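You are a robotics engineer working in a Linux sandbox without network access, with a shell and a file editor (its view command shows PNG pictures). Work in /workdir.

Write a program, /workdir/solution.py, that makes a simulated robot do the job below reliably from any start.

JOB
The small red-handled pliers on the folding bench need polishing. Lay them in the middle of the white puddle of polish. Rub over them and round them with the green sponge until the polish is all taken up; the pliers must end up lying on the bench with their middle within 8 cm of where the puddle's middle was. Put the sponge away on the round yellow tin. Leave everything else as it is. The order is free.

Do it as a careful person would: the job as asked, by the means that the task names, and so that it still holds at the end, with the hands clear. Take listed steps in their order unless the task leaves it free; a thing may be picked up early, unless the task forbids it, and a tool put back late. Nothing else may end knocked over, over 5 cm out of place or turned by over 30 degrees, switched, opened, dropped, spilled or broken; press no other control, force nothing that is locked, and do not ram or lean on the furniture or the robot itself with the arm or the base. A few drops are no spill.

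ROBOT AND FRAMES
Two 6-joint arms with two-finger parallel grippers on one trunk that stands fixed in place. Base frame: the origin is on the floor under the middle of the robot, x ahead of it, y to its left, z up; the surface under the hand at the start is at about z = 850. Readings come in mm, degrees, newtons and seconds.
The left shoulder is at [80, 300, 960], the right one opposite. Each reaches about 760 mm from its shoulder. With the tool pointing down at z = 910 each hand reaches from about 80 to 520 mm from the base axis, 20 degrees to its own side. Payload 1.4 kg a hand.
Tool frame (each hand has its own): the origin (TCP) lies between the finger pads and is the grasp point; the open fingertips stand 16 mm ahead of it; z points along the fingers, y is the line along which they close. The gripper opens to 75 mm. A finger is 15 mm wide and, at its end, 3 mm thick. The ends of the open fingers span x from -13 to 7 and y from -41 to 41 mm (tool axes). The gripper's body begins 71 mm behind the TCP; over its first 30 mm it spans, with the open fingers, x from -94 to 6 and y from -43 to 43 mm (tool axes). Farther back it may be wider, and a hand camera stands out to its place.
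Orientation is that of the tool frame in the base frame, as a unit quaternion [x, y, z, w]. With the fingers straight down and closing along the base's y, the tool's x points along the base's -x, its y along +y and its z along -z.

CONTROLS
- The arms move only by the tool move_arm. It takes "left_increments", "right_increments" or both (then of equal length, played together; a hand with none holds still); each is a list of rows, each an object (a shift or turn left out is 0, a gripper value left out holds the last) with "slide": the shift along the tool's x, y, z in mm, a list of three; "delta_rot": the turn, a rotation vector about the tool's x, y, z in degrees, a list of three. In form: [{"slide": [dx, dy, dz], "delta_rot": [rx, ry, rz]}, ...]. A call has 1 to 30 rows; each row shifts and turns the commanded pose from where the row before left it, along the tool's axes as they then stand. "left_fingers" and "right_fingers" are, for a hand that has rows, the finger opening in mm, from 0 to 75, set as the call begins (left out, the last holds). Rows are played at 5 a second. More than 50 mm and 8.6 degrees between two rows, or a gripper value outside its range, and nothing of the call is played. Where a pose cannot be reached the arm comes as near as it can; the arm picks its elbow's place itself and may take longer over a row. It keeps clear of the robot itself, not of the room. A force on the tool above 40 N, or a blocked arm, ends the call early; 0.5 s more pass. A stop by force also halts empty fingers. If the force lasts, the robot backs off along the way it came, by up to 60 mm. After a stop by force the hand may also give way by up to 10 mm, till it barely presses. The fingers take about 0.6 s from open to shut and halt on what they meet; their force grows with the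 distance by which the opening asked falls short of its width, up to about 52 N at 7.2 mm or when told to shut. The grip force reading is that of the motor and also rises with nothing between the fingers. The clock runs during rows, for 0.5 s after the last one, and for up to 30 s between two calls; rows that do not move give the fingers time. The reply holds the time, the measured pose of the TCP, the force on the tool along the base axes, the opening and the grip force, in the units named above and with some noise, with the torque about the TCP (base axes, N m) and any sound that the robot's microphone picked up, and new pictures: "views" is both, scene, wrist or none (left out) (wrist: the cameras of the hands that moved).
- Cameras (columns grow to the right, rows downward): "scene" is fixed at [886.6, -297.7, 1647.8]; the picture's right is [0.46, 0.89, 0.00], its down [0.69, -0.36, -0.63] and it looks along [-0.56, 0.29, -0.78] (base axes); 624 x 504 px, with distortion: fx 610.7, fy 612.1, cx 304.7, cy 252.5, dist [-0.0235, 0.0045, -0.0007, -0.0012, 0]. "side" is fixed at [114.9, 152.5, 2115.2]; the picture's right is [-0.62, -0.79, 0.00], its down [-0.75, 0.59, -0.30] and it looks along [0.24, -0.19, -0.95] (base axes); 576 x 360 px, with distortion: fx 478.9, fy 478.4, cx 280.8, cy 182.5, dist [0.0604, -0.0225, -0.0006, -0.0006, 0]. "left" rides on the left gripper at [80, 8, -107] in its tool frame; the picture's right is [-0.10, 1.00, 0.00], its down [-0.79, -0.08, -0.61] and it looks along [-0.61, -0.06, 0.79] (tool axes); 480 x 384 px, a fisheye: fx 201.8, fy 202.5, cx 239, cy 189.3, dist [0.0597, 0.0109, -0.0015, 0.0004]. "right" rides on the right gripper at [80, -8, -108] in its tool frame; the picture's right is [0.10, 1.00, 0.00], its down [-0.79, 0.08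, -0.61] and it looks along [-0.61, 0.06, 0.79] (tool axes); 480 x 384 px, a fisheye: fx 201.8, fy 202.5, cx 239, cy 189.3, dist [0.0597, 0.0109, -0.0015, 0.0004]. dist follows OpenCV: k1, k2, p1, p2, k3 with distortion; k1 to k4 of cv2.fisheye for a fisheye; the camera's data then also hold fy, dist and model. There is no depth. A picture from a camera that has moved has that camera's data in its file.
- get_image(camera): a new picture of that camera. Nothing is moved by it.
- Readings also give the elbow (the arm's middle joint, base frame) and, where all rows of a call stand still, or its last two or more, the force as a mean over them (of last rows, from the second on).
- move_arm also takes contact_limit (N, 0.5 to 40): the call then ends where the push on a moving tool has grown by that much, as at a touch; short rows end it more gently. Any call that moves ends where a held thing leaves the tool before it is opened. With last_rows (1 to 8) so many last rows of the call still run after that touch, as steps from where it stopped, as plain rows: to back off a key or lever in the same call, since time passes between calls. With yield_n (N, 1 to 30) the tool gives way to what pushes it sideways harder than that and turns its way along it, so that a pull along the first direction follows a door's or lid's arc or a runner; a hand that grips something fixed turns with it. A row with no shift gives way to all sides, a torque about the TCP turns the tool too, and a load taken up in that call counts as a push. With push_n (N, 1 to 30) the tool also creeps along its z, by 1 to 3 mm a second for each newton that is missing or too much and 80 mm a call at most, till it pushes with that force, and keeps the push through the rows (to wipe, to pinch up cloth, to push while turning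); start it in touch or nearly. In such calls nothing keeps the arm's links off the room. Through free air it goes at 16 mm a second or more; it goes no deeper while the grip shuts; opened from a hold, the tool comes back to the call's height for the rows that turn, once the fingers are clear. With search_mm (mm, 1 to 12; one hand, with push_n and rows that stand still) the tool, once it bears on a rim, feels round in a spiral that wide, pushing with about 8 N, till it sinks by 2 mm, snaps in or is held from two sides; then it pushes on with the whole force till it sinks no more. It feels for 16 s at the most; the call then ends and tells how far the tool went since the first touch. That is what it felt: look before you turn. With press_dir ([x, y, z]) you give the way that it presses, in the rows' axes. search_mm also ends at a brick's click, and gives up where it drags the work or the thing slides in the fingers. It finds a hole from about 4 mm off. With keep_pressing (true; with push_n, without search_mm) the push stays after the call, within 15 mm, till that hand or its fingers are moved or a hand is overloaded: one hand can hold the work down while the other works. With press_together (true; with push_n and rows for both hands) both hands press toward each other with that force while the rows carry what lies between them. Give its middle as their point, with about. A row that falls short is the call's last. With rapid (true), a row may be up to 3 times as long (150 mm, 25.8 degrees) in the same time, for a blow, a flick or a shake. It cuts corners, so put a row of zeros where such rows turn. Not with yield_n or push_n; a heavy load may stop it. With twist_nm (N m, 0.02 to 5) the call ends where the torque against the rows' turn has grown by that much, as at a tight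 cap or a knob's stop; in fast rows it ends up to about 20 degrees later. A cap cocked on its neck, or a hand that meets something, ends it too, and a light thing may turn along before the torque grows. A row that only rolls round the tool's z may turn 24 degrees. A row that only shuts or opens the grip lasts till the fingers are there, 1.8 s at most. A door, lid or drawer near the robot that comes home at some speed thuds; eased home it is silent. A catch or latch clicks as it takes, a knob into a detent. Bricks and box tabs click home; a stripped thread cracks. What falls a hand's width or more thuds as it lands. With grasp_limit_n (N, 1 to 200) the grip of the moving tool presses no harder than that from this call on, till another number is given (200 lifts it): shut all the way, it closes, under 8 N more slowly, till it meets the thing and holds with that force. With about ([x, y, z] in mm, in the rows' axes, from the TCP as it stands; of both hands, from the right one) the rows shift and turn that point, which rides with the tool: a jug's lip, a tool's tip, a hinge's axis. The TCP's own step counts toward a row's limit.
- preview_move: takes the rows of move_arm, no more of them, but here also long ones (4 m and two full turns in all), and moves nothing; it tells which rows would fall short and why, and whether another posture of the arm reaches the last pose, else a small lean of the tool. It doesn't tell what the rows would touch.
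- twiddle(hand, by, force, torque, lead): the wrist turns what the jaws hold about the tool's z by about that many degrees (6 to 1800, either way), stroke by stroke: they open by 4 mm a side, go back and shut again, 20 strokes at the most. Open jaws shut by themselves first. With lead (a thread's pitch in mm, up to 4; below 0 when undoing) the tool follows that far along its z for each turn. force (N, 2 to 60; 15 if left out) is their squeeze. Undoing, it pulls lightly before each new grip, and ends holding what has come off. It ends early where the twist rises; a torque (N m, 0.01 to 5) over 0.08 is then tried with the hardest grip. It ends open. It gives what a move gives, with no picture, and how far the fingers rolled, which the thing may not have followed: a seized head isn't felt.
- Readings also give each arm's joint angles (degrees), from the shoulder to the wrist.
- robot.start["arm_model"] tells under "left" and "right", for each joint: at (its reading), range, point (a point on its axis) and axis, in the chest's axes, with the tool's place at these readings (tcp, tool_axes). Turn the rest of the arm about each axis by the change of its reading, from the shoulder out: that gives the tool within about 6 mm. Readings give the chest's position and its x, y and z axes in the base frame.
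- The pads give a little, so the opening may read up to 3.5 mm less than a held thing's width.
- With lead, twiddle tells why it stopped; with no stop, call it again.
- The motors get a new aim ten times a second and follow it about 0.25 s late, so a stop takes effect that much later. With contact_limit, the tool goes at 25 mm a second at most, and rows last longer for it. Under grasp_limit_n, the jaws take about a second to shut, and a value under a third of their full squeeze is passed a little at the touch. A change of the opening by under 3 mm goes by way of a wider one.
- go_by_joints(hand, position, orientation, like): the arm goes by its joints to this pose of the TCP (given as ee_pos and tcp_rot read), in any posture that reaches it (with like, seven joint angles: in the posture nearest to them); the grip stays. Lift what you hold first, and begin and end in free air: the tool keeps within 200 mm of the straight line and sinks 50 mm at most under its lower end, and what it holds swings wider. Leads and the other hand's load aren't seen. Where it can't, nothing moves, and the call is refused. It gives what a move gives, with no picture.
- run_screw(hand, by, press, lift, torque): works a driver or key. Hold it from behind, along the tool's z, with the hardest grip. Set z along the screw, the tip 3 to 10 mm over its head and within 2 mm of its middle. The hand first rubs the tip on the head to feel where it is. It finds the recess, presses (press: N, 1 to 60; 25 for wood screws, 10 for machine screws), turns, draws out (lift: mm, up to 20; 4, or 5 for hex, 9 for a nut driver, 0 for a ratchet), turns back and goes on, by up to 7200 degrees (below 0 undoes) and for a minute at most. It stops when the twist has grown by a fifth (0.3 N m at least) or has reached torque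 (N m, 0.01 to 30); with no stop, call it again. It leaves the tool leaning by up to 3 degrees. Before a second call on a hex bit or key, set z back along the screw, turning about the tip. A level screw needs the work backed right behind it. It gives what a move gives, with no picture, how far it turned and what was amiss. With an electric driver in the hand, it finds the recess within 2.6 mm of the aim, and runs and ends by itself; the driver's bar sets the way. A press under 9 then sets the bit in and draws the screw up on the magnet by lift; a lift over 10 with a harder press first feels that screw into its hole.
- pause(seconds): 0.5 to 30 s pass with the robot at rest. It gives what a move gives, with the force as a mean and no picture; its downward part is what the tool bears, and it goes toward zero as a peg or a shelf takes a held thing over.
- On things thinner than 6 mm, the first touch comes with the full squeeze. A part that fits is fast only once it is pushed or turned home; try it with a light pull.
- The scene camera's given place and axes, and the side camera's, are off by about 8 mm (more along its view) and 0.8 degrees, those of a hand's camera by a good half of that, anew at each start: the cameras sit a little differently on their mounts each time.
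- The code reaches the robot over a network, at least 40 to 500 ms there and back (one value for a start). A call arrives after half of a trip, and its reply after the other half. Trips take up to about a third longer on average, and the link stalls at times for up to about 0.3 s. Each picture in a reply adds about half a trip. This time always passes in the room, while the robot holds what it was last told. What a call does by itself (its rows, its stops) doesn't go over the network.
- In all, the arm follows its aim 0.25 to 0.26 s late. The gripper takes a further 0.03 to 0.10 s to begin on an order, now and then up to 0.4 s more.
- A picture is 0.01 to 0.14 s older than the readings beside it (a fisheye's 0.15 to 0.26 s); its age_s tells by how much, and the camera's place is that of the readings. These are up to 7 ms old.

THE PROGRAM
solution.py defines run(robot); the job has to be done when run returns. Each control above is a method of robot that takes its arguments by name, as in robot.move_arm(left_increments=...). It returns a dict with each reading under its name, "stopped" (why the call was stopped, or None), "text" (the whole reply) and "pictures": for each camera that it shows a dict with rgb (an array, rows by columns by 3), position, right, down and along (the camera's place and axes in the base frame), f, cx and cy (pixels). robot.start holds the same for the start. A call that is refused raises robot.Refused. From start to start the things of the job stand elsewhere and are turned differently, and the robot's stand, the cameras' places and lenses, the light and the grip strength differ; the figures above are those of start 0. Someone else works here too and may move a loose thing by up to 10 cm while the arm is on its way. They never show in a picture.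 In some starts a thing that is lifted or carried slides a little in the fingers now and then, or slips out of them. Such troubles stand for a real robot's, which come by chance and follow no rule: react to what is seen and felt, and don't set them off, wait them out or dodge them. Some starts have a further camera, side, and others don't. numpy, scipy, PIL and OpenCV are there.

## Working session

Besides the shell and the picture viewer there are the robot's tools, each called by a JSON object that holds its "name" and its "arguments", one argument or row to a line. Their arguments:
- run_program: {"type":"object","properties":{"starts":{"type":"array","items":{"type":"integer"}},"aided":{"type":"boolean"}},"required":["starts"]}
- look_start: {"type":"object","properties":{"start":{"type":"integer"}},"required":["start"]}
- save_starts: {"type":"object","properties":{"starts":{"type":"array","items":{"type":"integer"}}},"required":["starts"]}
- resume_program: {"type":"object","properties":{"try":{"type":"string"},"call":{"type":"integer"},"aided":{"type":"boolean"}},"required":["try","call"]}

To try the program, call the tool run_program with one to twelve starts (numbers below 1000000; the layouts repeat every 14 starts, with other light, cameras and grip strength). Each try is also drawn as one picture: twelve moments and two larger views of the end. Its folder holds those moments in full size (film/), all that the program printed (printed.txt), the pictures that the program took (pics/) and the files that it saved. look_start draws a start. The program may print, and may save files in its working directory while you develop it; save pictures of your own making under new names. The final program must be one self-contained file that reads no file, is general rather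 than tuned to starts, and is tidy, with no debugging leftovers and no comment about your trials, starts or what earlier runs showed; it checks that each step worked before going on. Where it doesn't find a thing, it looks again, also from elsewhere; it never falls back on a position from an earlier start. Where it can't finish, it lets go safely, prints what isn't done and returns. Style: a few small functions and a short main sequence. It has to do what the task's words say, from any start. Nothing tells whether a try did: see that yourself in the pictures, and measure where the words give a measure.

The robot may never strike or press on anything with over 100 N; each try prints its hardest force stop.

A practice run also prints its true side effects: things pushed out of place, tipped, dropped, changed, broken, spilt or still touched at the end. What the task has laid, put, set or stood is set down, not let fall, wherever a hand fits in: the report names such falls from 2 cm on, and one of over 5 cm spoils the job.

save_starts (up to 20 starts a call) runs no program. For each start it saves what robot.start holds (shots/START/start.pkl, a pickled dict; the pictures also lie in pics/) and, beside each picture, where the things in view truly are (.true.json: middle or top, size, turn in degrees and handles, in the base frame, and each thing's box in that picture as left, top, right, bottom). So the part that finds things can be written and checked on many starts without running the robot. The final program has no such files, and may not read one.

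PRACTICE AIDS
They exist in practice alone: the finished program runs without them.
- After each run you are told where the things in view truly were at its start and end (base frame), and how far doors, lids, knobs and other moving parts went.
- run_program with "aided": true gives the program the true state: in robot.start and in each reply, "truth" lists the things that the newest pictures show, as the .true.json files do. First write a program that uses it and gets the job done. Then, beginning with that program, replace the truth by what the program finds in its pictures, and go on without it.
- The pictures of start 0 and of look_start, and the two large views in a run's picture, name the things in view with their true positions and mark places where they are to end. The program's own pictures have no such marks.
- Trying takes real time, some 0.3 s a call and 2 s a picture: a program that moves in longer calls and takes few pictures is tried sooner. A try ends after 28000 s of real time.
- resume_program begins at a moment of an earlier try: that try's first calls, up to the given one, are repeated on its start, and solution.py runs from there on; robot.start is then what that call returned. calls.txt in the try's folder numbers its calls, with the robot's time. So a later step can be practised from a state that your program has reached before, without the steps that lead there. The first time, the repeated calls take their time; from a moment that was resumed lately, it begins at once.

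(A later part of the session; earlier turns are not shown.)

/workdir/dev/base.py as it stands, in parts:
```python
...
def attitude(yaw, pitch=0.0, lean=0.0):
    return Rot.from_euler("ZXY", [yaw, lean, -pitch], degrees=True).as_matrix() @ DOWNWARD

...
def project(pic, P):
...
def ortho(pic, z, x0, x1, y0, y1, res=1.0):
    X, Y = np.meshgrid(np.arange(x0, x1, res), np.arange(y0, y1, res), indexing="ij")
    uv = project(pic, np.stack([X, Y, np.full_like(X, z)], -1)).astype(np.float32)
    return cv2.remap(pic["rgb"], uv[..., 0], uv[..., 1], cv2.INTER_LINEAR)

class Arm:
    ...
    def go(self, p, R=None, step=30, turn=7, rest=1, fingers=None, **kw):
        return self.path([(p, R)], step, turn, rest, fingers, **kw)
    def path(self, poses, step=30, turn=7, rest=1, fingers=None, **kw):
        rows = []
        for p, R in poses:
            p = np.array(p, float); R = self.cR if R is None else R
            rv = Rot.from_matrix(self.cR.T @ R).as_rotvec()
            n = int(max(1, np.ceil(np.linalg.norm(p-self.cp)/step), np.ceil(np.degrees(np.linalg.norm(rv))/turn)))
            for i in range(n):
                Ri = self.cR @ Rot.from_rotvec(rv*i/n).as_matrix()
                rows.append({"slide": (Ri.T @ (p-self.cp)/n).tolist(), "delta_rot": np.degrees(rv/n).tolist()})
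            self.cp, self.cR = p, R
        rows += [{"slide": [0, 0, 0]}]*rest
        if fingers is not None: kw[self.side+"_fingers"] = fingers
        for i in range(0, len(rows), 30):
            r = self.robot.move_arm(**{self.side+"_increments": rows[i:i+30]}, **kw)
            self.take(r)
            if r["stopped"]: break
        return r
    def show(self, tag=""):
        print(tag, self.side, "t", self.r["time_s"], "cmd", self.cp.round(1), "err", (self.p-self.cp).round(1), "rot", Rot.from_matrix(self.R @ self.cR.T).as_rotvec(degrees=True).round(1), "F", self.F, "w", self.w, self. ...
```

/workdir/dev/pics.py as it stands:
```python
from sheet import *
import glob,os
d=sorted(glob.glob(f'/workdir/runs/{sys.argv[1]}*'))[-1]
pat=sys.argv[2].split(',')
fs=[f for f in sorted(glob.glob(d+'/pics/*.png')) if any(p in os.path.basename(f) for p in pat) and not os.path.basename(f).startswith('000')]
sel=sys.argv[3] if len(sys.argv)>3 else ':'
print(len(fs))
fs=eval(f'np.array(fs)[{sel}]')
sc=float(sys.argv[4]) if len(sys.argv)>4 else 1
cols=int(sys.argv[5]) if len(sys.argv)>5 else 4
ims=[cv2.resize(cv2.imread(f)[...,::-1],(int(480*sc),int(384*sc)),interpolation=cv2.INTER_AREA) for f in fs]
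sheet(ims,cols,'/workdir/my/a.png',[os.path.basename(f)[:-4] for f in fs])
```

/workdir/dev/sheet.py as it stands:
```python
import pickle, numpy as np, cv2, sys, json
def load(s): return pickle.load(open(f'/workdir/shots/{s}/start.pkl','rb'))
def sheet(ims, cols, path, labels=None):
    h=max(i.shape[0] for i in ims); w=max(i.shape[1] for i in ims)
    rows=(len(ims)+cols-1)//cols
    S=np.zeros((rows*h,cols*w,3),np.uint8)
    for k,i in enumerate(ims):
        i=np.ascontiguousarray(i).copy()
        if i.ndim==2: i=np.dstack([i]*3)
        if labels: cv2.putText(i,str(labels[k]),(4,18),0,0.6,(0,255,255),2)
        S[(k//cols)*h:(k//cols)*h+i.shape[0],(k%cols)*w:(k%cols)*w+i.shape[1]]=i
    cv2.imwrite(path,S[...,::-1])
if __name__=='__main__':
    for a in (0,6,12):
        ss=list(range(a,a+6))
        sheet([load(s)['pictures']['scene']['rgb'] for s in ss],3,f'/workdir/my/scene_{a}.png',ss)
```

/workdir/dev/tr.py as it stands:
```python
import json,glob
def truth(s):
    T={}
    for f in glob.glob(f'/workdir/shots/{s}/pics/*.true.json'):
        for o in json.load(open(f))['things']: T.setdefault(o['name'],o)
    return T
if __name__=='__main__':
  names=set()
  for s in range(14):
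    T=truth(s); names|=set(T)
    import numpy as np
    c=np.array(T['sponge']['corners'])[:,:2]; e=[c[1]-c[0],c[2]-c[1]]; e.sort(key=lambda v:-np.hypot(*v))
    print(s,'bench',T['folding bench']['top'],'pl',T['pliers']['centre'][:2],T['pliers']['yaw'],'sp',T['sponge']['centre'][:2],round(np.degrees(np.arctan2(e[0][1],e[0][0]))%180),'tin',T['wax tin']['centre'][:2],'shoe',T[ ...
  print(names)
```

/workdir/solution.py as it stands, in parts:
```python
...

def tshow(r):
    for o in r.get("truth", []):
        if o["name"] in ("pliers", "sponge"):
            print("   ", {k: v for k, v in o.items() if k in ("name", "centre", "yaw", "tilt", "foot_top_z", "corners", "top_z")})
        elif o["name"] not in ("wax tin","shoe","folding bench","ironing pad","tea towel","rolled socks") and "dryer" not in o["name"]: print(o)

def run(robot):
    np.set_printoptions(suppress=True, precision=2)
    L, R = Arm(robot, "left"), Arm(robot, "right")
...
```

View /workdir/my/a.png

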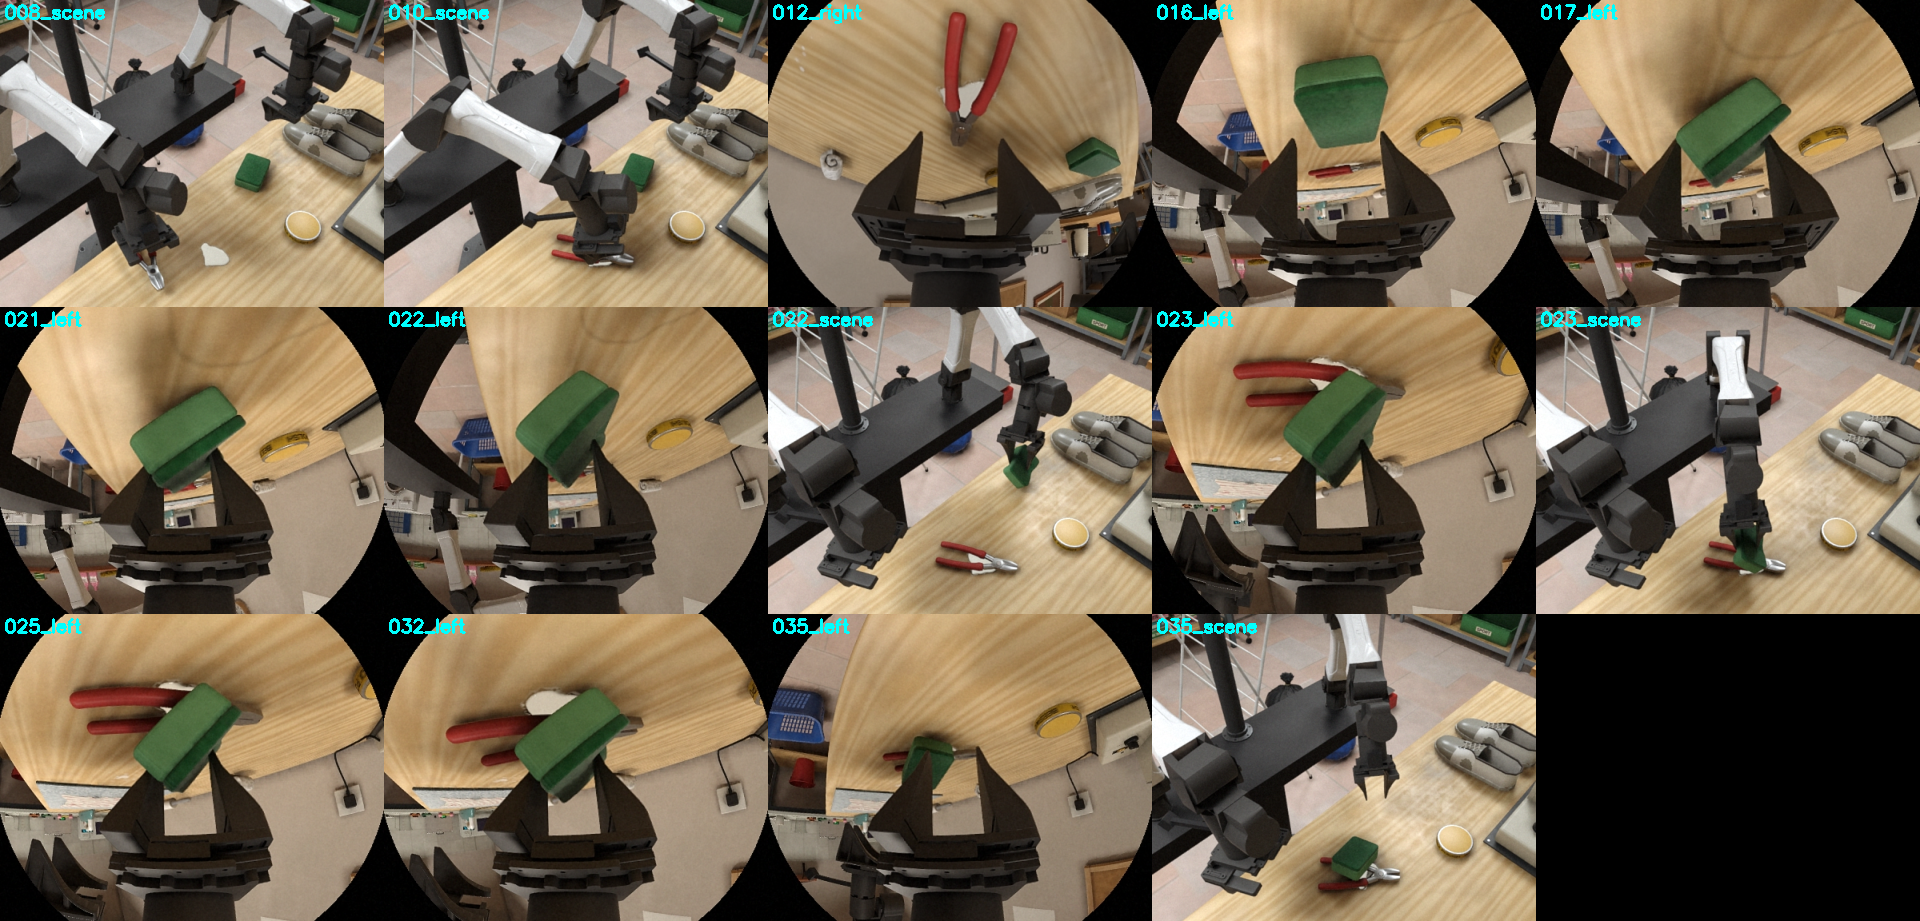

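```bash
cd /workdir/dev; cat > vis.py <<'E'
from scipy.optimize import least_squares
from scipy import ndimage as ndi

TIPS = np.array([[0.0, -39.0, 16.0], [0.0, 39.0, 16.0]])

def rays(pic, uv):
    K = np.array([[pic["f"], 0, pic["cx"]], [0, pic["fy"], pic["cy"]], [0, 0, 1]])
    uv = np.asarray(uv, float).reshape(-1, 1, 2)
    undo = cv2.fisheye.undistortPoints if pic["model"] == "fisheye" else cv2.undistortPoints
    n = undo(uv, K, np.asarray(pic["dist"], float))[:, 0]
    d = n[:, :1]*pic["right"] + n[:, 1:]*pic["down"] + pic["along"]
    return d/np.linalg.norm(d, axis=1, keepdims=True)

def finger_tips(pic, p, R):
    val = pic["rgb"].max(2).astype(np.float32)
    out = []
    for u, v in project(pic, p + TIPS @ R.T).round().astype(int):
        roi = cv2.resize(val[v-25:v+35, u-25:u+25], None, fx=4, fy=4, interpolation=cv2.INTER_CUBIC)
        dark, light = np.percentile(roi, [4, 70])
        lab, n = ndi.label(roi < 0.6*dark + 0.4*light)
        edge = lab[-1][lab[-1] > 0]
        if not len(edge): return None
        r, c = np.nonzero(lab == np.bincount(edge).argmax())
        top = r < r.min() + 12
        out.append([u-25+(c[top].mean()+0.5)/4-0.5, v-25+(r.min()+0.5)/4-0.5])
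    return np.array(out)

def camera_shift(pic, p, R):
    uv = finger_tips(pic, p, R)
    if uv is None: return None
    f = least_squares(lambda s: (project(pic, p + (TIPS - s) @ R.T) - uv).ravel(), np.zeros(3))
    return f.x, np.abs(f.fun).max()

def green(rgb):
    r, g, b = cv2.GaussianBlur(rgb.astype(np.float32), (0, 0), 0.7).transpose(2, 0, 1)
    return (g > 1.06*r + 3) & (g > 1.15*b + 3)

def sponge_points(size=(96, 66, 32), rc=6, re=2.0):
    pts = []
    for sx in (-1, 1):
        for sy in (-1, 1):
            for a in np.radians([0, 30, 60, 90]):
                for z, i in ((0, re), (re, 0), (size[2]-re, 0), (size[2], re)):
                    pts.append([sx*(size[0]/2-rc+(rc-i)*np.cos(a)), sy*(size[1]/2-rc+(rc-i)*np.sin(a)), z-size[2]/2])
    return np.array(pts)
SPONGE = sponge_points()

def fit_sponge(pic, near, z=866, sig=(5, 4), model=SPONGE, yaws=(0, 45, 90, 135)):
    lab, n = ndi.label(ndi.binary_opening(green(pic["rgb"]), iterations=1))
    best = None
    for i in range(1, n+1):
        m = lab == i
        if m.sum() < 150: continue
        cs = max(cv2.findContours(m.astype(np.uint8), cv2.RETR_EXTERNAL, cv2.CHAIN_APPROX_NONE)[0], key=len)[:, 0]
        d = rays(pic, cs)
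        a = d.mean(0); a /= np.linalg.norm(a)
        c = pic["position"] + a*(z-pic["position"][2])/min(a[2], -0.1)
        if np.linalg.norm(c[:2]-near[:2]) > 150: continue
        e1 = np.cross(a, pic["down"]); e1 /= np.linalg.norm(e1); e2 = np.cross(a, e1)
        t = np.linspace(0, 2*np.pi, 72, endpoint=False)
        D = np.outer(e1, np.cos(t)) + np.outer(e2, np.sin(t))
        sup = lambda d: pic["f"]*((d @ D)/(d @ a)[:, None]).max(0)
        seen = sup(d) + 0.5
        def res(x):
            P = Rot.from_euler("zxy", x[3:], degrees=True).apply(model) + x[:3]
            return np.r_[(sup(P-pic["position"])-seen)/2, (x[2]-z)/sig[0], x[4:]/sig[1]]
        for y in yaws:
            f = least_squares(res, [*c, y, 0, 0], loss="soft_l1", max_nfev=30)
            if best is None or f.cost < best.cost: best = f
    return None if best is None else (best.x, 2*np.sqrt(np.mean(best.fun[:72]**2)))
E
cat > lib.py <<'E'
from base import *
exec(open('/workdir/dev/vis.py').read())
from sheet import load, sheet
from tr import truth
import json,glob,os
np.set_printoptions(suppress=True,precision=1,linewidth=200)
def rp(f):
    p=json.load(open(f[:-4]+'.json')); p={k:(np.array(v) if isinstance(v,list) else v) for k,v in p.items()}; p['rgb']=cv2.imread(f)[...,::-1].copy(); return p
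def pose(r,s): return np.array(r[s+'_ee_pos']), Rot.from_quat(r[s+'_tcp_rot']).as_matrix()
E
python3 -c "
from lib import *
ims=[]
for side in ('left','right'):
  S=[]
  for s in range(20):
    r=load(s); pic=r['pictures'][side]; p,R=pose(r,side)
    o=camera_shift(pic,p,R); S.append([*o[0],o[1]])
    if s<8:
      im=cv2.resize(pic['rgb'][140:200,150:330],None,fx=2.5,fy=2.5,interpolation=cv2.INTER_CUBIC)
      for u,v in finger_tips(pic,p,R): cv2.circle(im,(int((u-149.5)*2.5),int((v-139.5)*2.5)),2,(0,255,0),-1)
      for u,v in project(pic,p+TIPS@R.T): cv2.circle(im,(int((u-149.5)*2.5),int((v-139.5)*2.5)),2,(0,0,255),-1)
      ims.append(im)
  S=np.array(S); print(S.T, np.median(S,0))
sheet(ims,4,'../my/a.png')
L=pickle.load(open('../runs/002_start3/log.pkl','rb'))
for r in L[:11]:
    side='left' if 'left' in r['pictures'] else 'right'
    pic=r['pictures'][side]; p,R=pose(r,side); sh=camera_shift(pic,p,R); print(side,sh)
    if side=='left':
        pic['position']=pic['position']+R@sh[0]; print('   ',fit_sponge(pic,np.array([433,175])))
pic=rp('../runs/003_start3/pics/016_left.png'); pic['position']=pic['position']+attitude(-68,35)@sh[0]; print(fit_sponge(pic,np.array([433,175])))
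for s in range(8):
    T=truth(s)['sponge']; c=np.array(T['centre'])
    print(s,[ (lambda o:(o[0]-[*c,0,0,0],round(float(o[1]),1)))(fit_sponge(load(s)['pictures'][k],c)) for k in ('scene','side')])
"
```

```text
[[-10.2  -7.4  -6.8 -23.5 -15.7 -14.  -11.1  -4.8 -18.9 -14.4 -24.3  -5.9 -20.6  -9.3  -6.6  -7.2 -11.  -14.7 -17.4 -17.5]
 [  0.7  -0.1  -3.3  -3.2  -1.7  -5.6   6.3  -2.9   0.    1.7  -6.9   0.7   7.4  -8.1  -1.1   2.6   1.6  -1.9  -7.5  -4. ]
 [ -2.2  -0.2   1.5  26.8  16.6  16.5   8.8  -0.   20.8   4.2  25.5  -3.8  17.5   6.4   5.7   2.6   5.   14.3  25.2  21.2]
 [  0.6   0.3   0.    2.1   0.5   0.4   0.    0.3   0.8   0.2   1.1   0.1   5.1   0.6   0.3   0.2   0.4   1.9   3.8   0.8]] [-12.5  -1.4   7.6   0.4]
[[-11.1 -13.5  -5.5  -6.1 -10.9  -7.2  -8.4  -4.9  -8.4   6.7 -10.9 -12.5  -7.7  -8.4  -9.7  -3.2  -7.1  -9.3  -4.6  -3. ]
 [ -1.    5.1  -0.9  -2.4   2.6   3.3  -0.8   1.1   6.7  -0.2  -0.9   1.    0.3  -3.6  -5.4   3.9   0.2   2.   -0.2  -2.3]
 [ 11.3  -0.3   1.    4.5   2.4   2.8 -12.5  -2.7   1.   -8.8  10.8   2.6   8.5   4.9   7.3   0.1   3.2   9.4   0.2  -4.6]
 [  0.8   8.2   0.    0.4   0.1   0.1   4.    1.1   0.1   0.7   4.7  12.5   0.3   0.1   1.    0.3   0.    0.3   0.4   0. ]] [-8.  -0.   2.5  0.3]
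right (array([-6.7, -2.6,  4.6]), np.float64(0.42017696936511584))
right (array([-6.3, -2.6,  4.5]), np.float64(0.5637667986387953))
right (array([-6.2, -2.4,  4.5]), np.float64(0.40367156946393834))
right (array([-5.5, -2.2,  3.7]), np.float64(0.5775511989830875))
right (array([-5.8, -2.1,  4.1]), np.float64(0.5043784542508831))
right (array([-2.6, -0.8, -2.8]), np.float64(0.09555518954209674))
left (array([-9.5,  6.1,  7.9]), np.float64(0.36847317463082163))
    (array([427.1, 160.9, 856.7, 113. ,  -1. ,   1.9]), np.float64(0.27671759086132963))
left (array([-9.9,  6.3,  8.1]), np.float64(0.3721532851778875))
    (array([429. , 158.5, 866. , 111.8,  -4.3,   2.4]), np.float64(0.4130690050570361))
left (array([-9.6,  6.1,  8.1]), np.float64(0.27753800964529773))
    (array([430.9, 162.1, 866.7, 111.8,  -4.4,   2.1]), np.float64(0.4274819532244343))
left (array([-10.4,   5.9,   8.5]), np.float64(0.537759794369606))
    None
left (array([-26.4,  -2.5,  24.6]), np.float64(8.873513391293187))
    None
(array([432.9, 137.3, 862.8, 111.5,  -4.1,   2.3]), np.float64(0.46770233364001174))
0 [(array([-13.4, -13.5,  -8.1, 152.5,  -2.4,  -7.9]), 0.7), (array([ -3.4,   7.6, -11.6, -25.8,  -1.1, -12.3]), 0.8)]
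1 [(array([  7.4,  11. , -29.3,  79.3,  -2.8,   0.4]), 0.5), (array([12.8,  7.3, -5.9, 77.6,  0.9, -6.2]), 0.5)]
2 [(array([ 26.6, -11. , -22.4, 151.3,  -0.7,  -3.3]), 0.5), (array([  1.9,   2.9,  -1.8, -30.9,   0.9,  -3.5]), 0.4)]
3 [(array([  8.2,   1.7, -12.1, 110.8,  -5.2,  -1.6]), 0.6), (array([  7. ,  -7. , -14.5, 109.4,   2. , -12. ]), 0.5)]
4 [(array([-16.9, -10.1, -28.7,  57.3,   1.2,   1.4]), 0.7), (array([ -2.9,   7.8, -16.1,  58.6,   1.3,  -2.4]), 0.5)]
5 [(array([-10.4,   6.2, -13.6,  90.4,  -2.5,   0.2]), 0.6), (array([ 4.6,  3. , -5.6, 89. ,  1.6, -3.1]), 0.4)]
6 [(array([-22.7,  -6.6, -22.9,  -1.1,   1.5,  -1.2]), 0.5), (array([ -6.5,  -3.4,  -7.4, 179.6,   1.7,   1.4]), 0.8)]
7 [(array([-23.6, -11.2, -22.5,  10. ,  -0.2,  -2.6]), 0.5), (array([ -1.3,  12.6, -21.6,  10. ,  -0.5,   2.9]), 0.6)]
```

View /workdir/my/a.png

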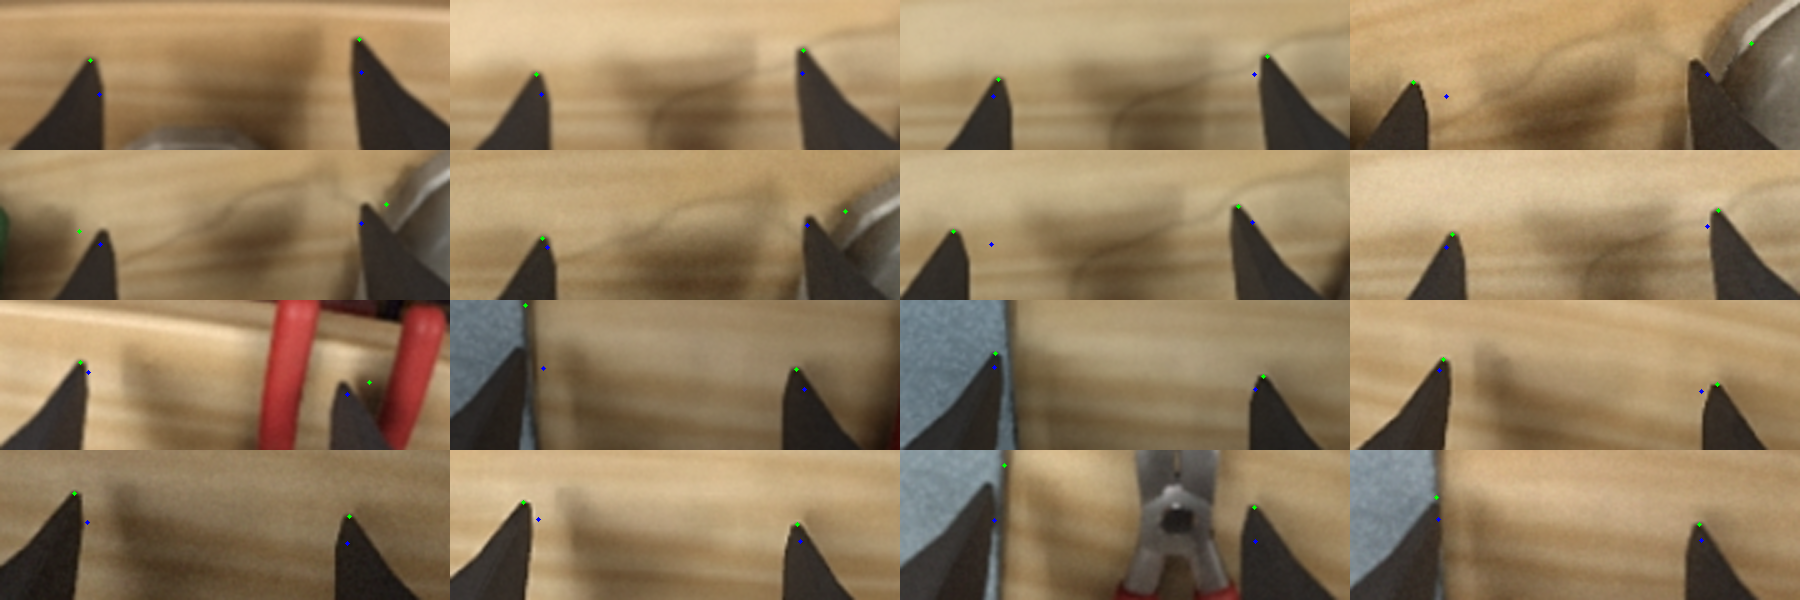

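```bash
cd /workdir/dev; sed -i 's/^TIPS = .*/TIPS = np.array([[7.0, -39.0, 14.5], [7.0, 39.0, 14.5]])/' vis.py
python3 - <<'E'
s=open('base.py').read()
s=s.replace('''            if r["stopped"]: break''','''            if r["stopped"]:
                self.cp, self.cR = self.p.copy(), self.R.copy(); break''')
s=s.replace('''    def show(''','''    def reach(self, p, R=None, tol=1.5, n=3, **kw):
        views = kw.pop("views", None)
        self.go(p, R, **kw)
        for i in range(n):
            e = p - self.p
            if np.linalg.norm(e) < tol: break
            self.go(self.cp + 0.8*e)
        return self.go(self.cp, views=views) if views else self.r
    def show(''')
s+='''
def tshow(r):
    for o in r.get("truth", []):
        if o["name"] == "pliers": print("    pliers", o["centre"], o["yaw"], o["tilt"], end="")
        if o["name"] == "sponge": print("    sponge", o["centre"], "top", o["top_z"], end="")
    print()
def head(a): return np.array([np.cos(np.radians(a)), np.sin(np.radians(a)), 0])
'''
open('base.py','w').write(s)
E
cat > exp3.py <<'E'

def run(robot):
    np.set_printoptions(suppress=True, precision=1)
    L, R = Arm(robot, "left"), Arm(robot, "right")
    R.go(R.cp + [0, 0, 80]); L.go(L.cp + [0, 0, 100])
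    A = attitude(-20, 20)
    R.go([425, -170, 930], A)
    R.go([425, -170, 855], step=10)
    R.go(R.cp, fingers=0, rest=5, grasp_limit_n=30)
    R.go([425, -170, 905], step=10)
    R.go([505, -68, 900], attitude(30, 20))
    R.go([505, -68, 855], step=5)
    R.go(R.cp, fingers=70, rest=4)
    R.go([505, -68, 930], step=10)
    R.go([400, -280, 980], attitude(20, 10))
    c = np.array([433, 175, 866.]); yaw = -70; T = np.eye(3)
    for k, h in enumerate((85, 40, 36, 36)):
        g = c - 8*head(yaw)
        r = L.reach(g + [0, 0, h], T @ attitude(yaw, 35), views="wrist"); L.show()
        pic = r["pictures"]["left"]
        if k == 0: sh = camera_shift(pic, L.p, L.R); print(sh)
        pic["position"] = pic["position"] + L.R @ sh[0]
        x, e = fit_sponge(pic, c, yaws=[yaw]); print(x, e)
        T = Rot.from_euler("xy", x[4:], degrees=True).as_matrix()
        c = L.p + T.T @ (x[:3]-L.p); yaw = x[3]; print(c, "lat", (c-L.p) @ head(yaw+90))
    g = c - 8*head(yaw)
    for h in (28, 20, 12, 6):
        L.go(L.cp + g + [0, 0, h] - L.p, step=5); L.show(); print(L.p - g, (c-L.p) @ head(yaw+90))
    r = L.go(L.cp, views="wrist"); tshow(r)
    for w in (40, 25):
        r = L.go(L.cp, fingers=w, rest=4, views="wrist"); L.show(); tshow(r)
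    r = L.go(g + [0, 0, 60], step=10, views="both"); L.show(); tshow(r)
    P = np.array([505, -72, 0.]); H = head(-40); D = head(30)
    r = L.go(P + [0, 0, 925], T @ attitude(-40, 35), views="both"); L.show(); tshow(r)
    print("CMD", L.cp.tolist(), L.cR.tolist(), R.cp.tolist(), R.cR.tolist())
    r = L.go(P + [0, 0, 872], step=6, views="wrist"); L.show(); tshow(r)
    for d in (30, -30, 30, -30, 0):
        r = L.go(P + d*D + [0, 0, 872], step=10, views="wrist"); L.show(); tshow(r)
    r = L.go(P + [0, 0, 925]); L.show()
    r = L.go(P - 100*H + [0, 0, 960], views="both"); L.show(); tshow(r)
E
cat base.py vis.py exp3.py > ../solution.py
```

```text
(no output)
```

{"name": "run_program", "arguments": {
  "starts": [3],
  "aided": true
}}

```text
start 3: the program ran to its end; ended at 73 s after 39 calls; force stops 0; side effects: wax sponge is still touched; picture: runs/004_start3/film.png
truly, at the start (base frame, mm): pliers middle [428.0, -176.0, 858.0], turned -18.0 degrees; folding bench top [688.0, -300.0, 850.0], turned -90.0 degrees; sponge middle [433.0, 175.0, 866.0]; wax tin middle [613.0, 130.0, 859.0], turned 59.0 degrees; shoe middle [508.0, 381.0, 887.0], turned -90.0 degrees; shoe middle [508.0, 499.0, 887.0], turned -90.0 degrees; shoe dryer dial middle [738.0, 255.0, 914.0], turned to 0.0 degrees (shut 0.0, open 90.0); ironing pad middle [578.0, -700.0, 854.0], turned -90.0 degrees; tea towel middle [578.0, -703.0, 859.0], its own corners [[429.0, -506.0, 859.0], [429.0, -868.0, 862.0], [709.0, -887.0, 860.0], [708.0, -526.0, 865.0]], 100% lying open
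truly, at the end (base frame, mm): pliers middle [510.0, -87.0, 858.0], turned 31.0 degrees; folding bench top [688.0, -300.0, 850.0], turned -90.0 degrees; sponge middle [432.0, -13.0, 945.0]; wax tin middle [613.0, 130.0, 859.0], turned 59.0 degrees; shoe middle [508.0, 381.0, 887.0], turned -90.0 degrees; shoe dryer dial middle [738.0, 255.0, 914.0], turned to 0.0 degrees (shut 0.0, open 90.0)
truly, parts that move: shoe dryer dial turns from 0 (shut) to 90 (open) degrees: 0 at the start, 0 to 0 on the way, 0 at the end
[511.0, -73.0, 858.0] 31.0 1    sponge [433.0, 175.0, 866.0] top 883.0
 left t 51.3 cmd [429.8 179.3 871.6] err [1.1 0.3 1.4] rot [-0.2 -0.2  0.2] F [ 0.9 -0.1  2.1] w 26.5 16.2 
    pliers [511.0, -73.0, 858.0] 31.0 1    sponge [434.0, 174.0, 867.0] top 884.0
 left t 53.5 cmd [429.4 180.6 925.3] err [-2.4  0.4 -6.9] rot [0.1 0.9 0.2] F [ 0.  -1.3 -1.7] w 26.5 16.5 
    pliers [511.0, -73.0, 858.0] 31.0 1    sponge [431.0, 175.0, 910.0] top 928.0
 left t 56.5 cmd [505. -72. 925.] err [0.4 2.4 4.8] rot [-0.4 -0.6  0.2] F [-7.4  5.7 -1.7] w 26.5 15.9 
    pliers [511.0, -73.0, 858.0] 31.0 1    sponge [511.0, -74.0, 922.0] top 940.0
CMD [505.0, -72.0, 925.0] [[-0.6530598050697459, 0.6399528566824433, 0.40493608412469956], [0.4862764742545966, 0.7642676672988905, -0.4235919301734053], [-0.5805584222012322, -0.0797199720615399, -0.8103065126640185]] [400.0, -280.0, 980.0] [[-0.9254165783983233, -0.34202014332566866, 0.16317591116653482], [-0.33682408883346515, 0.9396926207859083, 0.05939117461388469], [-0.17364817766693033, 0.0, -0.9848077530122079]]
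 left t 59.5 cmd [505. -72. 872.] err [ 4.9 -1.8 16.7] rot [-1.2 -1.6  0.1] F [ 0.8 -0.5  3.6] w 26.5 16.9 
    pliers [513.0, -75.0, 858.0] 30.0 1    sponge [515.0, -78.0, 882.0] top 900.0
 left t 61.1 cmd [531. -57. 872.] err [ 2.3 -6.9 16.3] rot [-2.  -1.7  0.1] F [-7.1  4.3  1.9] w 26.5 16.3 
    pliers [534.0, -69.0, 858.0] 30.0 1    sponge [536.0, -71.0, 883.0] top 901.0
 left t 63.4 cmd [479. -87. 872.] err [18.6 -0.7 14.8] rot [-1.5 -3.7  1. ] F [ 6.7 -3.4  3.5] w 26.6 16.8 
    pliers [505.0, -88.0, 858.0] 31.0 1    sponge [505.0, -90.0, 882.0] top 900.0
 left t 65.6 cmd [531. -57. 872.] err [ 1.8 -8.2 16.1] rot [-2.3 -1.9 -0.1] F [-4.4  3.4  2.4] w 26.5 17.0 
    pliers [535.0, -72.0, 858.0] 30.0 1    sponge [536.0, -72.0, 882.0] top 900.0
 left t 67.9 cmd [479. -87. 872.] err [18.8 -0.4 14.7] rot [-1.5 -3.7  1. ] F [ 6.8 -3.7  3.7] w 26.6 16.8 
    pliers [506.0, -89.0, 858.0] 31.0 1    sponge [505.0, -90.0, 882.0] top 900.0
 left t 69.5 cmd [505. -72. 872.] err [ 1.9 -8.  15.9] rot [-2.2 -1.8  0. ] F [-6.5  3.9  0.5] w 26.5 16.4 
    pliers [510.0, -87.0, 858.0] 31.0 1    sponge [510.0, -87.0, 882.0] top 900.0
 left t 71.0 cmd [505. -72. 925.] err [-2.4 -1.8  5.8] rot [-0.9 -0.4  0.2] F [-6.2  4.2 -1.9] w 26.5 16.0 
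 left t 72.7 cmd [428.4  -7.7 960. ] err [-0.8 -0.1 -6.9] rot [0.4 1.1 0.3] F [ 3.  -4.5  0.4] w 26.5 15.6 
    pliers [510.0, -87.0, 858.0] 31.0 1    sponge [432.0, -13.0, 945.0] top 964.0
```

```bash
cd /workdir; grep -v CMD runs/004_start3/printed.txt | sed -e 's/\.0\b//g' | head -32 | cut -c1-170; cd dev; python3 pics.py 004 left,right,scene '[3,4,5,6,7,8,9,10,11,12,13,16,17,18]' 0.8 5
```

```text
 left t 30.5 cmd [430.3 181.  952.2] err [-0.5  2.2 -2.3] rot [0.3 0.5 0.3] F [ 0.1  0.8 -0.6] w 75.1 0.1 
(array([-2.5,  6.1,  6.6]), np.float64(0.39022967725586))
[428.2 164.7 864.7 -68.2  -4.2   2.2] 0.3986057244976329
[431.4 171.  863.6] lat -3.0397521262112353
 left t 34.2 cmd [428.6 177.8 899.6] err [0.5 0.6 4.3] rot [ 0.5 -0.5 -0.1] F [-0.6 -0.1  1.8] w 75.1 0 
[430.4 170.1 865.4 -68.3  -3.7   2.5] 0.5434942688358867
[432.1 172.6 865. ] lat 0.6411664536333886
 left t 37.8 cmd [429.9 180.5 900. ] err [-1.6 -0.   1.5] rot [ 0.1 -0.3  0. ] F [-3.6 -0.8  0.1] w 75.1 0 
[430.7 170.6 865.5 -68.2  -4.    2.6] 0.5344366143131757
[432.3 173.1 865.1] lat 1.0009668676082486
 left t 40.2 cmd [429.4 180.6 901.1] err [-1.   0.2  0.1] rot [ 0.3 -0.3 -0. ] F [-3.3 -1.1 -1. ] w 75.1 0 
[430.8 170.7 865.7 -68.   -3.9   2.5] 0.4896469322605587
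[432.4 173.2 865.3] lat 0.8139729451332351
 left t 41.7 cmd [430.3 180.4 893.2] err [ 1.1 -0.3  5. ] rot [ 0.2 -0.6 -0.1] F [ 0.4 -0.3  1.9] w 75.1 0.1 
[ 2.  -0.5 32.9] -1.7061653708828242
 left t 43.3 cmd [428.3 180.8 880.2] err [0.8 0.3 4.1] rot [ 0.3 -0.4 -0.1] F [-0.1 -0.3  1.1] w 75.1 0 
[-0.3  0.5 19. ] 0.05256964190104099
 left t 44.6 cmd [428.5 180.3 873.2] err [1.8 0.5 4.2] rot [ 0.2 -0.5  0. ] F [0.  0.1 2. ] w 75.1 0 
[ 0.9  0.2 12.1] -0.9480020429444427
 left t 45.9 cmd [427.6 180.1 867.1] err [1.1 0.9 3.6] rot [ 0.2 -0.5 -0.1] F [ 0.7 -0.3  1.2] w 75.1 0 
[-0.7  0.4  5.4] 0.4609299524589517
    pliers [511, -73, 858] 31 1    sponge [433, 175, 866] top 882
 left t 48.8 cmd [429.8 179.3 871.6] err [0. 0. 0.] rot [0. 0. 0.] F [ 0.3  0.2 -0.3] w 44.3 6.8 stopped in row 3 (left hand): the held thing left the tool; the commanded
    pliers [511, -73, 858] 31 1    sponge [433, 175, 866] top 883
 left t 51.3 cmd [429.8 179.3 871.6] err [1.1 0.3 1.4] rot [-0.2 -0.2  0.2] F [ 0.9 -0.1  2.1] w 26.5 16.2 
    pliers [511, -73, 858] 31 1    sponge [434, 174, 867] top 884
 left t 53.5 cmd [429.4 180.6 925.3] err [-2.4  0.4 -6.9] rot [0.1 0.9 0.2] F [ 0.  -1.3 -1.7] w 26.5 16.5 
    pliers [511, -73, 858] 31 1    sponge [431, 175, 910] top 928
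 left t 56.5 cmd [505. -72. 925.] err [0.4 2.4 4.8] rot [-0.4 -0.6  0.2] F [-7.4  5.7 -1.7] w 26.5 15.9 
    pliers [511, -73, 858] 31 1    sponge [511, -74, 922] top 940
 left t 59.5 cmd [505. -72. 872.] err [ 4.9 -1.8 16.7] rot [-1.2 -1.6  0.1] F [ 0.8 -0.5  3.6] w 26.5 16.9 
    pliers [513, -75, 858] 30 1    sponge [515, -78, 882] top 900
19
```

View /workdir/my/a.png

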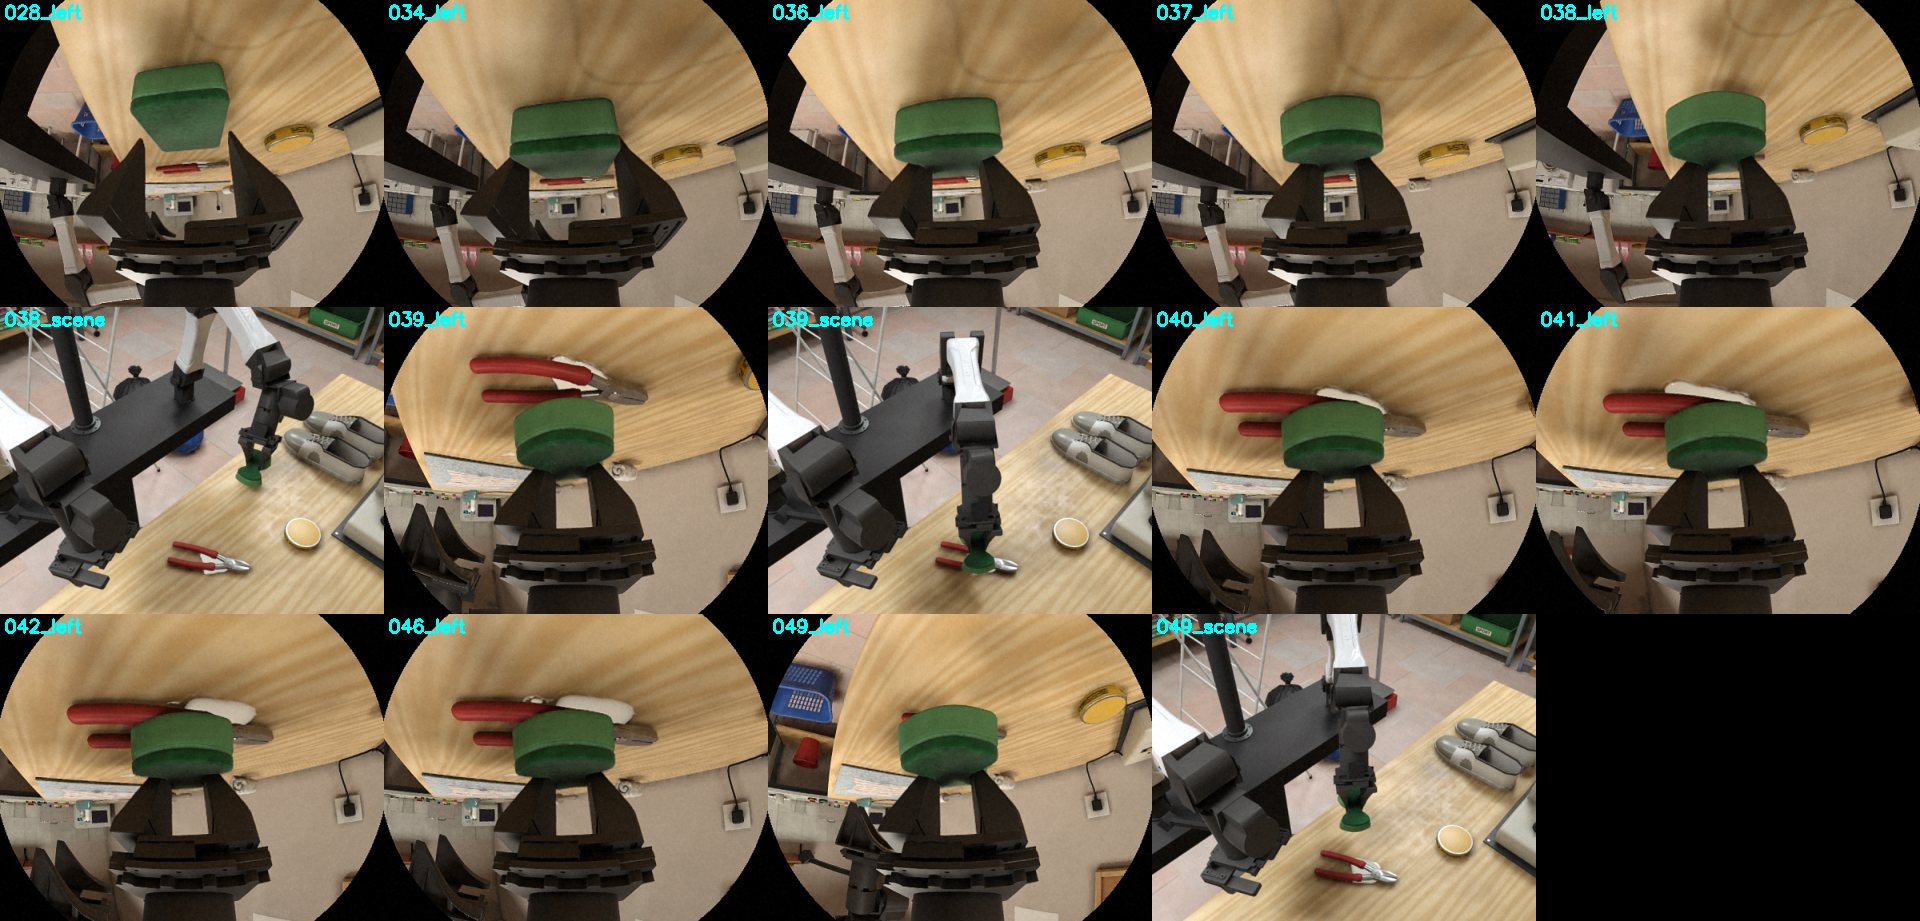

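```bash
cd /workdir/dev; grep " 56.5 s" ../runs/004_start3/calls.txt; cat > exp4.py <<'E'

def run(robot):
    np.set_printoptions(suppress=True, precision=1)
    print("arm_model" in robot.start)
    L = Arm(robot, "left")
    L.cp = np.array([505., -72, 925]); L.cR = np.array([[-0.6530598050697459, 0.6399528566824433, 0.40493608412469956], [0.4862764742545966, 0.7642676672988905, -0.4235919301734053], [-0.5805584222012322, -0.0797199720615399, -0.8103065126640185]])
    P = np.array([505, -72, 0.]); H = head(-40); D = head(30); N = head(-60)
    for z in (892, 888, 884, 880):
        for d in (30, -30):
            L.go(P + d*D + [0, 0, z], step=10); L.show(); tshow(robot.get_image(camera="left"))
    L.go(P + [0, 0, 915])
    L.go(P - 90*N + [0, 0, 915], Rot.from_euler("z", -20, degrees=True).as_matrix() @ L.cR)
    r = L.go(P - 90*N + [0, 0, 858], step=8, views="scene"); L.show(); tshow(r)
    for d in (-60, -35, -10, -10):
        r = L.go(P + d*N + [0, 0, 858], step=8, views="wrist"); L.show(); tshow(r)
        r = L.go(P - 110*N + [0, 0, 858], step=8, views="scene"); L.show(); tshow(r)
E
cat base.py vis.py exp4.py > ../solution.py
```

```text
31 56.5 s move_arm
```

{"name": "resume_program", "arguments": {
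  "try": "004_start3",
  "call": 31,
  "aided": true
}}

```text
start 3: the program ran to its end; ended at 108 s after 27 calls; force stops 0; side effects: wax sponge is still touched; picture: runs/005_start3/film.png
truly, at the start (base frame, mm): pliers middle [428.0, -176.0, 858.0], turned -18.0 degrees; folding bench top [688.0, -300.0, 850.0], turned -90.0 degrees; sponge middle [433.0, 175.0, 866.0]; wax tin middle [613.0, 130.0, 859.0], turned 59.0 degrees; shoe middle [508.0, 381.0, 887.0], turned -90.0 degrees; shoe middle [508.0, 499.0, 887.0], turned -90.0 degrees; shoe dryer dial middle [738.0, 255.0, 914.0], turned to 0.0 degrees (shut 0.0, open 90.0); ironing pad middle [578.0, -700.0, 854.0], turned -90.0 degrees; tea towel middle [578.0, -703.0, 859.0], its own corners [[429.0, -506.0, 859.0], [429.0, -868.0, 862.0], [709.0, -887.0, 860.0], [708.0, -526.0, 865.0]], 100% lying open
truly, at the end (base frame, mm): pliers middle [442.0, -149.0, 858.0], turned 55.0 degrees; folding bench top [688.0, -300.0, 850.0], turned -90.0 degrees; sponge middle [469.0, -1.0, 868.0]; wax tin middle [613.0, 130.0, 859.0], turned 59.0 degrees; shoe dryer dial middle [738.0, 255.0, 914.0], turned to 0.0 degrees (shut 0.0, open 90.0); shoe middle [508.0, 381.0, 887.0], turned -90.0 degrees; rolled socks middle [850.0, -200.0, 880.0], turned 0.0 degrees
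truly, parts that move: shoe dryer dial turns from 0 (shut) to 90 (open) degrees: 0 at the start, 0 to 0 on the way, 0 at the end
[531. -57. 884.] err [-2.5 -3.1  4.8] rot [-0.7 -0.1  0.1] F [-7.1  3.1 -1.2] w 26.5 16.5 
    pliers [466.0, -113.0, 858.0] 65.0 0    sponge [532.0, -67.0, 881.0] top 899.0
 left t 71.5 cmd [479. -87. 884.] err [13.8  7.3  0. ] rot [ 0.7 -1.9  1. ] F [ 8.3 -3.4  1.7] w 26.5 16.4 
    pliers [464.0, -117.0, 858.0] 78.0 2    sponge [501.0, -81.0, 877.0] top 896.0
 left t 74.2 cmd [531. -57. 880.] err [-1.7 -3.2  5.5] rot [-0.8 -0.2  0.1] F [-6.1  3.8 -0.6] w 26.5 16.1 
    pliers [464.0, -115.0, 858.0] 71.0 1    sponge [532.0, -68.0, 878.0] top 897.0
 left t 76.7 cmd [479. -87. 880.] err [16.8  6.6  2.9] rot [ 0.4 -2.3  1.2] F [ 7.1 -2.2  1.5] w 26.5 16.4 
    pliers [463.0, -119.0, 858.0] 84.0 2    sponge [504.0, -81.0, 876.0] top 895.0
 left t 82.4 cmd [460.    5.9 858. ] err [ 4.3 -1.1 16.3] rot [-0.6 -1.1  0.6] F [-1.2  0.2  4.6] w 26.5 16.4 
    pliers [463.0, -119.0, 858.0] 85.0 2    sponge [468.0, -1.0, 869.0] top 891.0
 left t 84.3 cmd [475. -20. 858.] err [ 7.8  2.8 14.3] rot [-0.8 -1.8  0.7] F [-4.3  4.8  2.7] w 26.5 16.9 
    pliers [456.0, -132.0, 858.0] 65.0 2    sponge [488.0, -21.0, 869.0] top 891.0
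 left t 86.8 cmd [450.   23.3 858. ] err [ 16.2 -15.9  15.4] rot [-3.2 -3.9 -0.3] F [ 4.3 -4.   2. ] w 26.5 17.2 
    pliers [461.0, -125.0, 858.0] 78.0 2    sponge [472.0, -1.0, 869.0] top 891.0
 left t 89.8 cmd [487.5 -41.7 858. ] err [ 8.5  4.2 14.7] rot [-0.7 -2.   0.7] F [-4.5  5.6  1.6] w 26.5 16.9 
    pliers [447.0, -141.0, 858.0] 49.0 2    sponge [501.0, -42.0, 868.0] top 890.0
 left t 92.9 cmd [450.   23.3 858. ] err [ 15.3 -16.9  15.7] rot [-3.2 -3.9 -0.5] F [ 5.3 -4.6  2. ] w 26.5 16.6 
    pliers [458.0, -130.0, 858.0] 77.0 2    sponge [470.0, -3.0, 869.0] top 890.0
 left t 96.6 cmd [500.  -63.3 858. ] err [ 7.5  1.2 15.6] rot [-0.9 -1.7  0.6] F [-6.8  5.7  2.4] w 26.5 16.5 
    pliers [435.0, -146.0, 858.0] 26.0 2    sponge [513.0, -67.0, 868.0] top 887.0
 left t 100.2 cmd [450.   23.3 858. ] err [ 14.5 -15.6  15.1] rot [-3.2 -3.7 -0.3] F [ 4.2 -3.7  2.8] w 26.5 16.5 
    pliers [452.0, -138.0, 858.0] 70.0 1    sponge [470.0, -1.0, 869.0] top 889.0
 left t 103.9 cmd [500.  -63.3 858. ] err [ 6.7  3.  14.8] rot [-0.6 -1.4  0.7] F [-6.6  5.9  2.1] w 26.5 16.4 
    pliers [429.0, -149.0, 858.0] 20.0 2    sponge [512.0, -65.0, 868.0] top 886.0
 left t 107.5 cmd [450.   23.3 858. ] err [ 14.7 -15.4  14.5] rot [-2.8 -3.6 -0.4] F [ 4.5 -4.8  3.3] w 26.5 17.0 
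    pliers [442.0, -149.0, 858.0] 55.0 1    sponge [469.0, -1.0, 868.0] top 885.0
```

```bash
cd /workdir; cat runs/005*/printed.txt | sed -e 's/\.0\b//g' | head -14 | cut -c1-170; cd dev; python3 -c "
from lib import *
fs=sorted(glob.glob('../runs/005*/pics/*scene.png'))[-5:]
sheet([ortho(rp(f),850,400,620,-190,30,0.6) for f in fs],5,'../my/a.png',[f[-13:] for f in fs])"
```

```text
True
 left t 58.7 cmd [531. -57. 892.] err [-2.4  2.1  2.8] rot [ 0.3 -0.1  0.7] F [-4.1  3.7 -0.7] w 26.5 16 
    pliers [511, -73, 858] 31 1    sponge [533, -61, 887] top 905
 left t 61.2 cmd [479. -87. 892.] err [ 7.   4.4 -1.5] rot [ 0.4 -0.5  0.4] F [ 5.3 -4.   2.5] w 26.5 16.5 
    pliers [475, -94, 858] 38 1    sponge [493, -85, 882] top 900
 left t 63.9 cmd [531. -57. 888.] err [-0.1  0.   3.5] rot [-0.2 -0.3  0.4] F [-5.7  3.2 -1. ] w 26.5 15.9 
    pliers [475, -94, 858] 38 1    sponge [535, -63, 883] top 902
 left t 66.3 cmd [479. -87. 888.] err [12.3  8.1 -0.7] rot [ 0.9 -1.4  0.9] F [ 5.6 -1.7  1.9] w 26.5 16.3 
    pliers [466, -113, 858] 65 1    sponge [498, -81, 880] top 899
 left t 69 cmd [531. -57. 884.] err [-2.5 -3.1  4.8] rot [-0.7 -0.1  0.1] F [-7.1  3.1 -1.2] w 26.5 16.5 
    pliers [466, -113, 858] 65 0    sponge [532, -67, 881] top 899
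 left t 71.5 cmd [479. -87. 884.] err [13.8  7.3  0. ] rot [ 0.7 -1.9  1. ] F [ 8.3 -3.4  1.7] w 26.5 16.4 
    pliers [464, -117, 858] 78 2    sponge [501, -81, 877] top 896
 left t 74.2 cmd [531. -57. 880.] err [-1.7 -3.2  5.5] rot [-0.8 -0.2  0.1] F [-6.1  3.8 -0.6] w 26.5 16.1 
```

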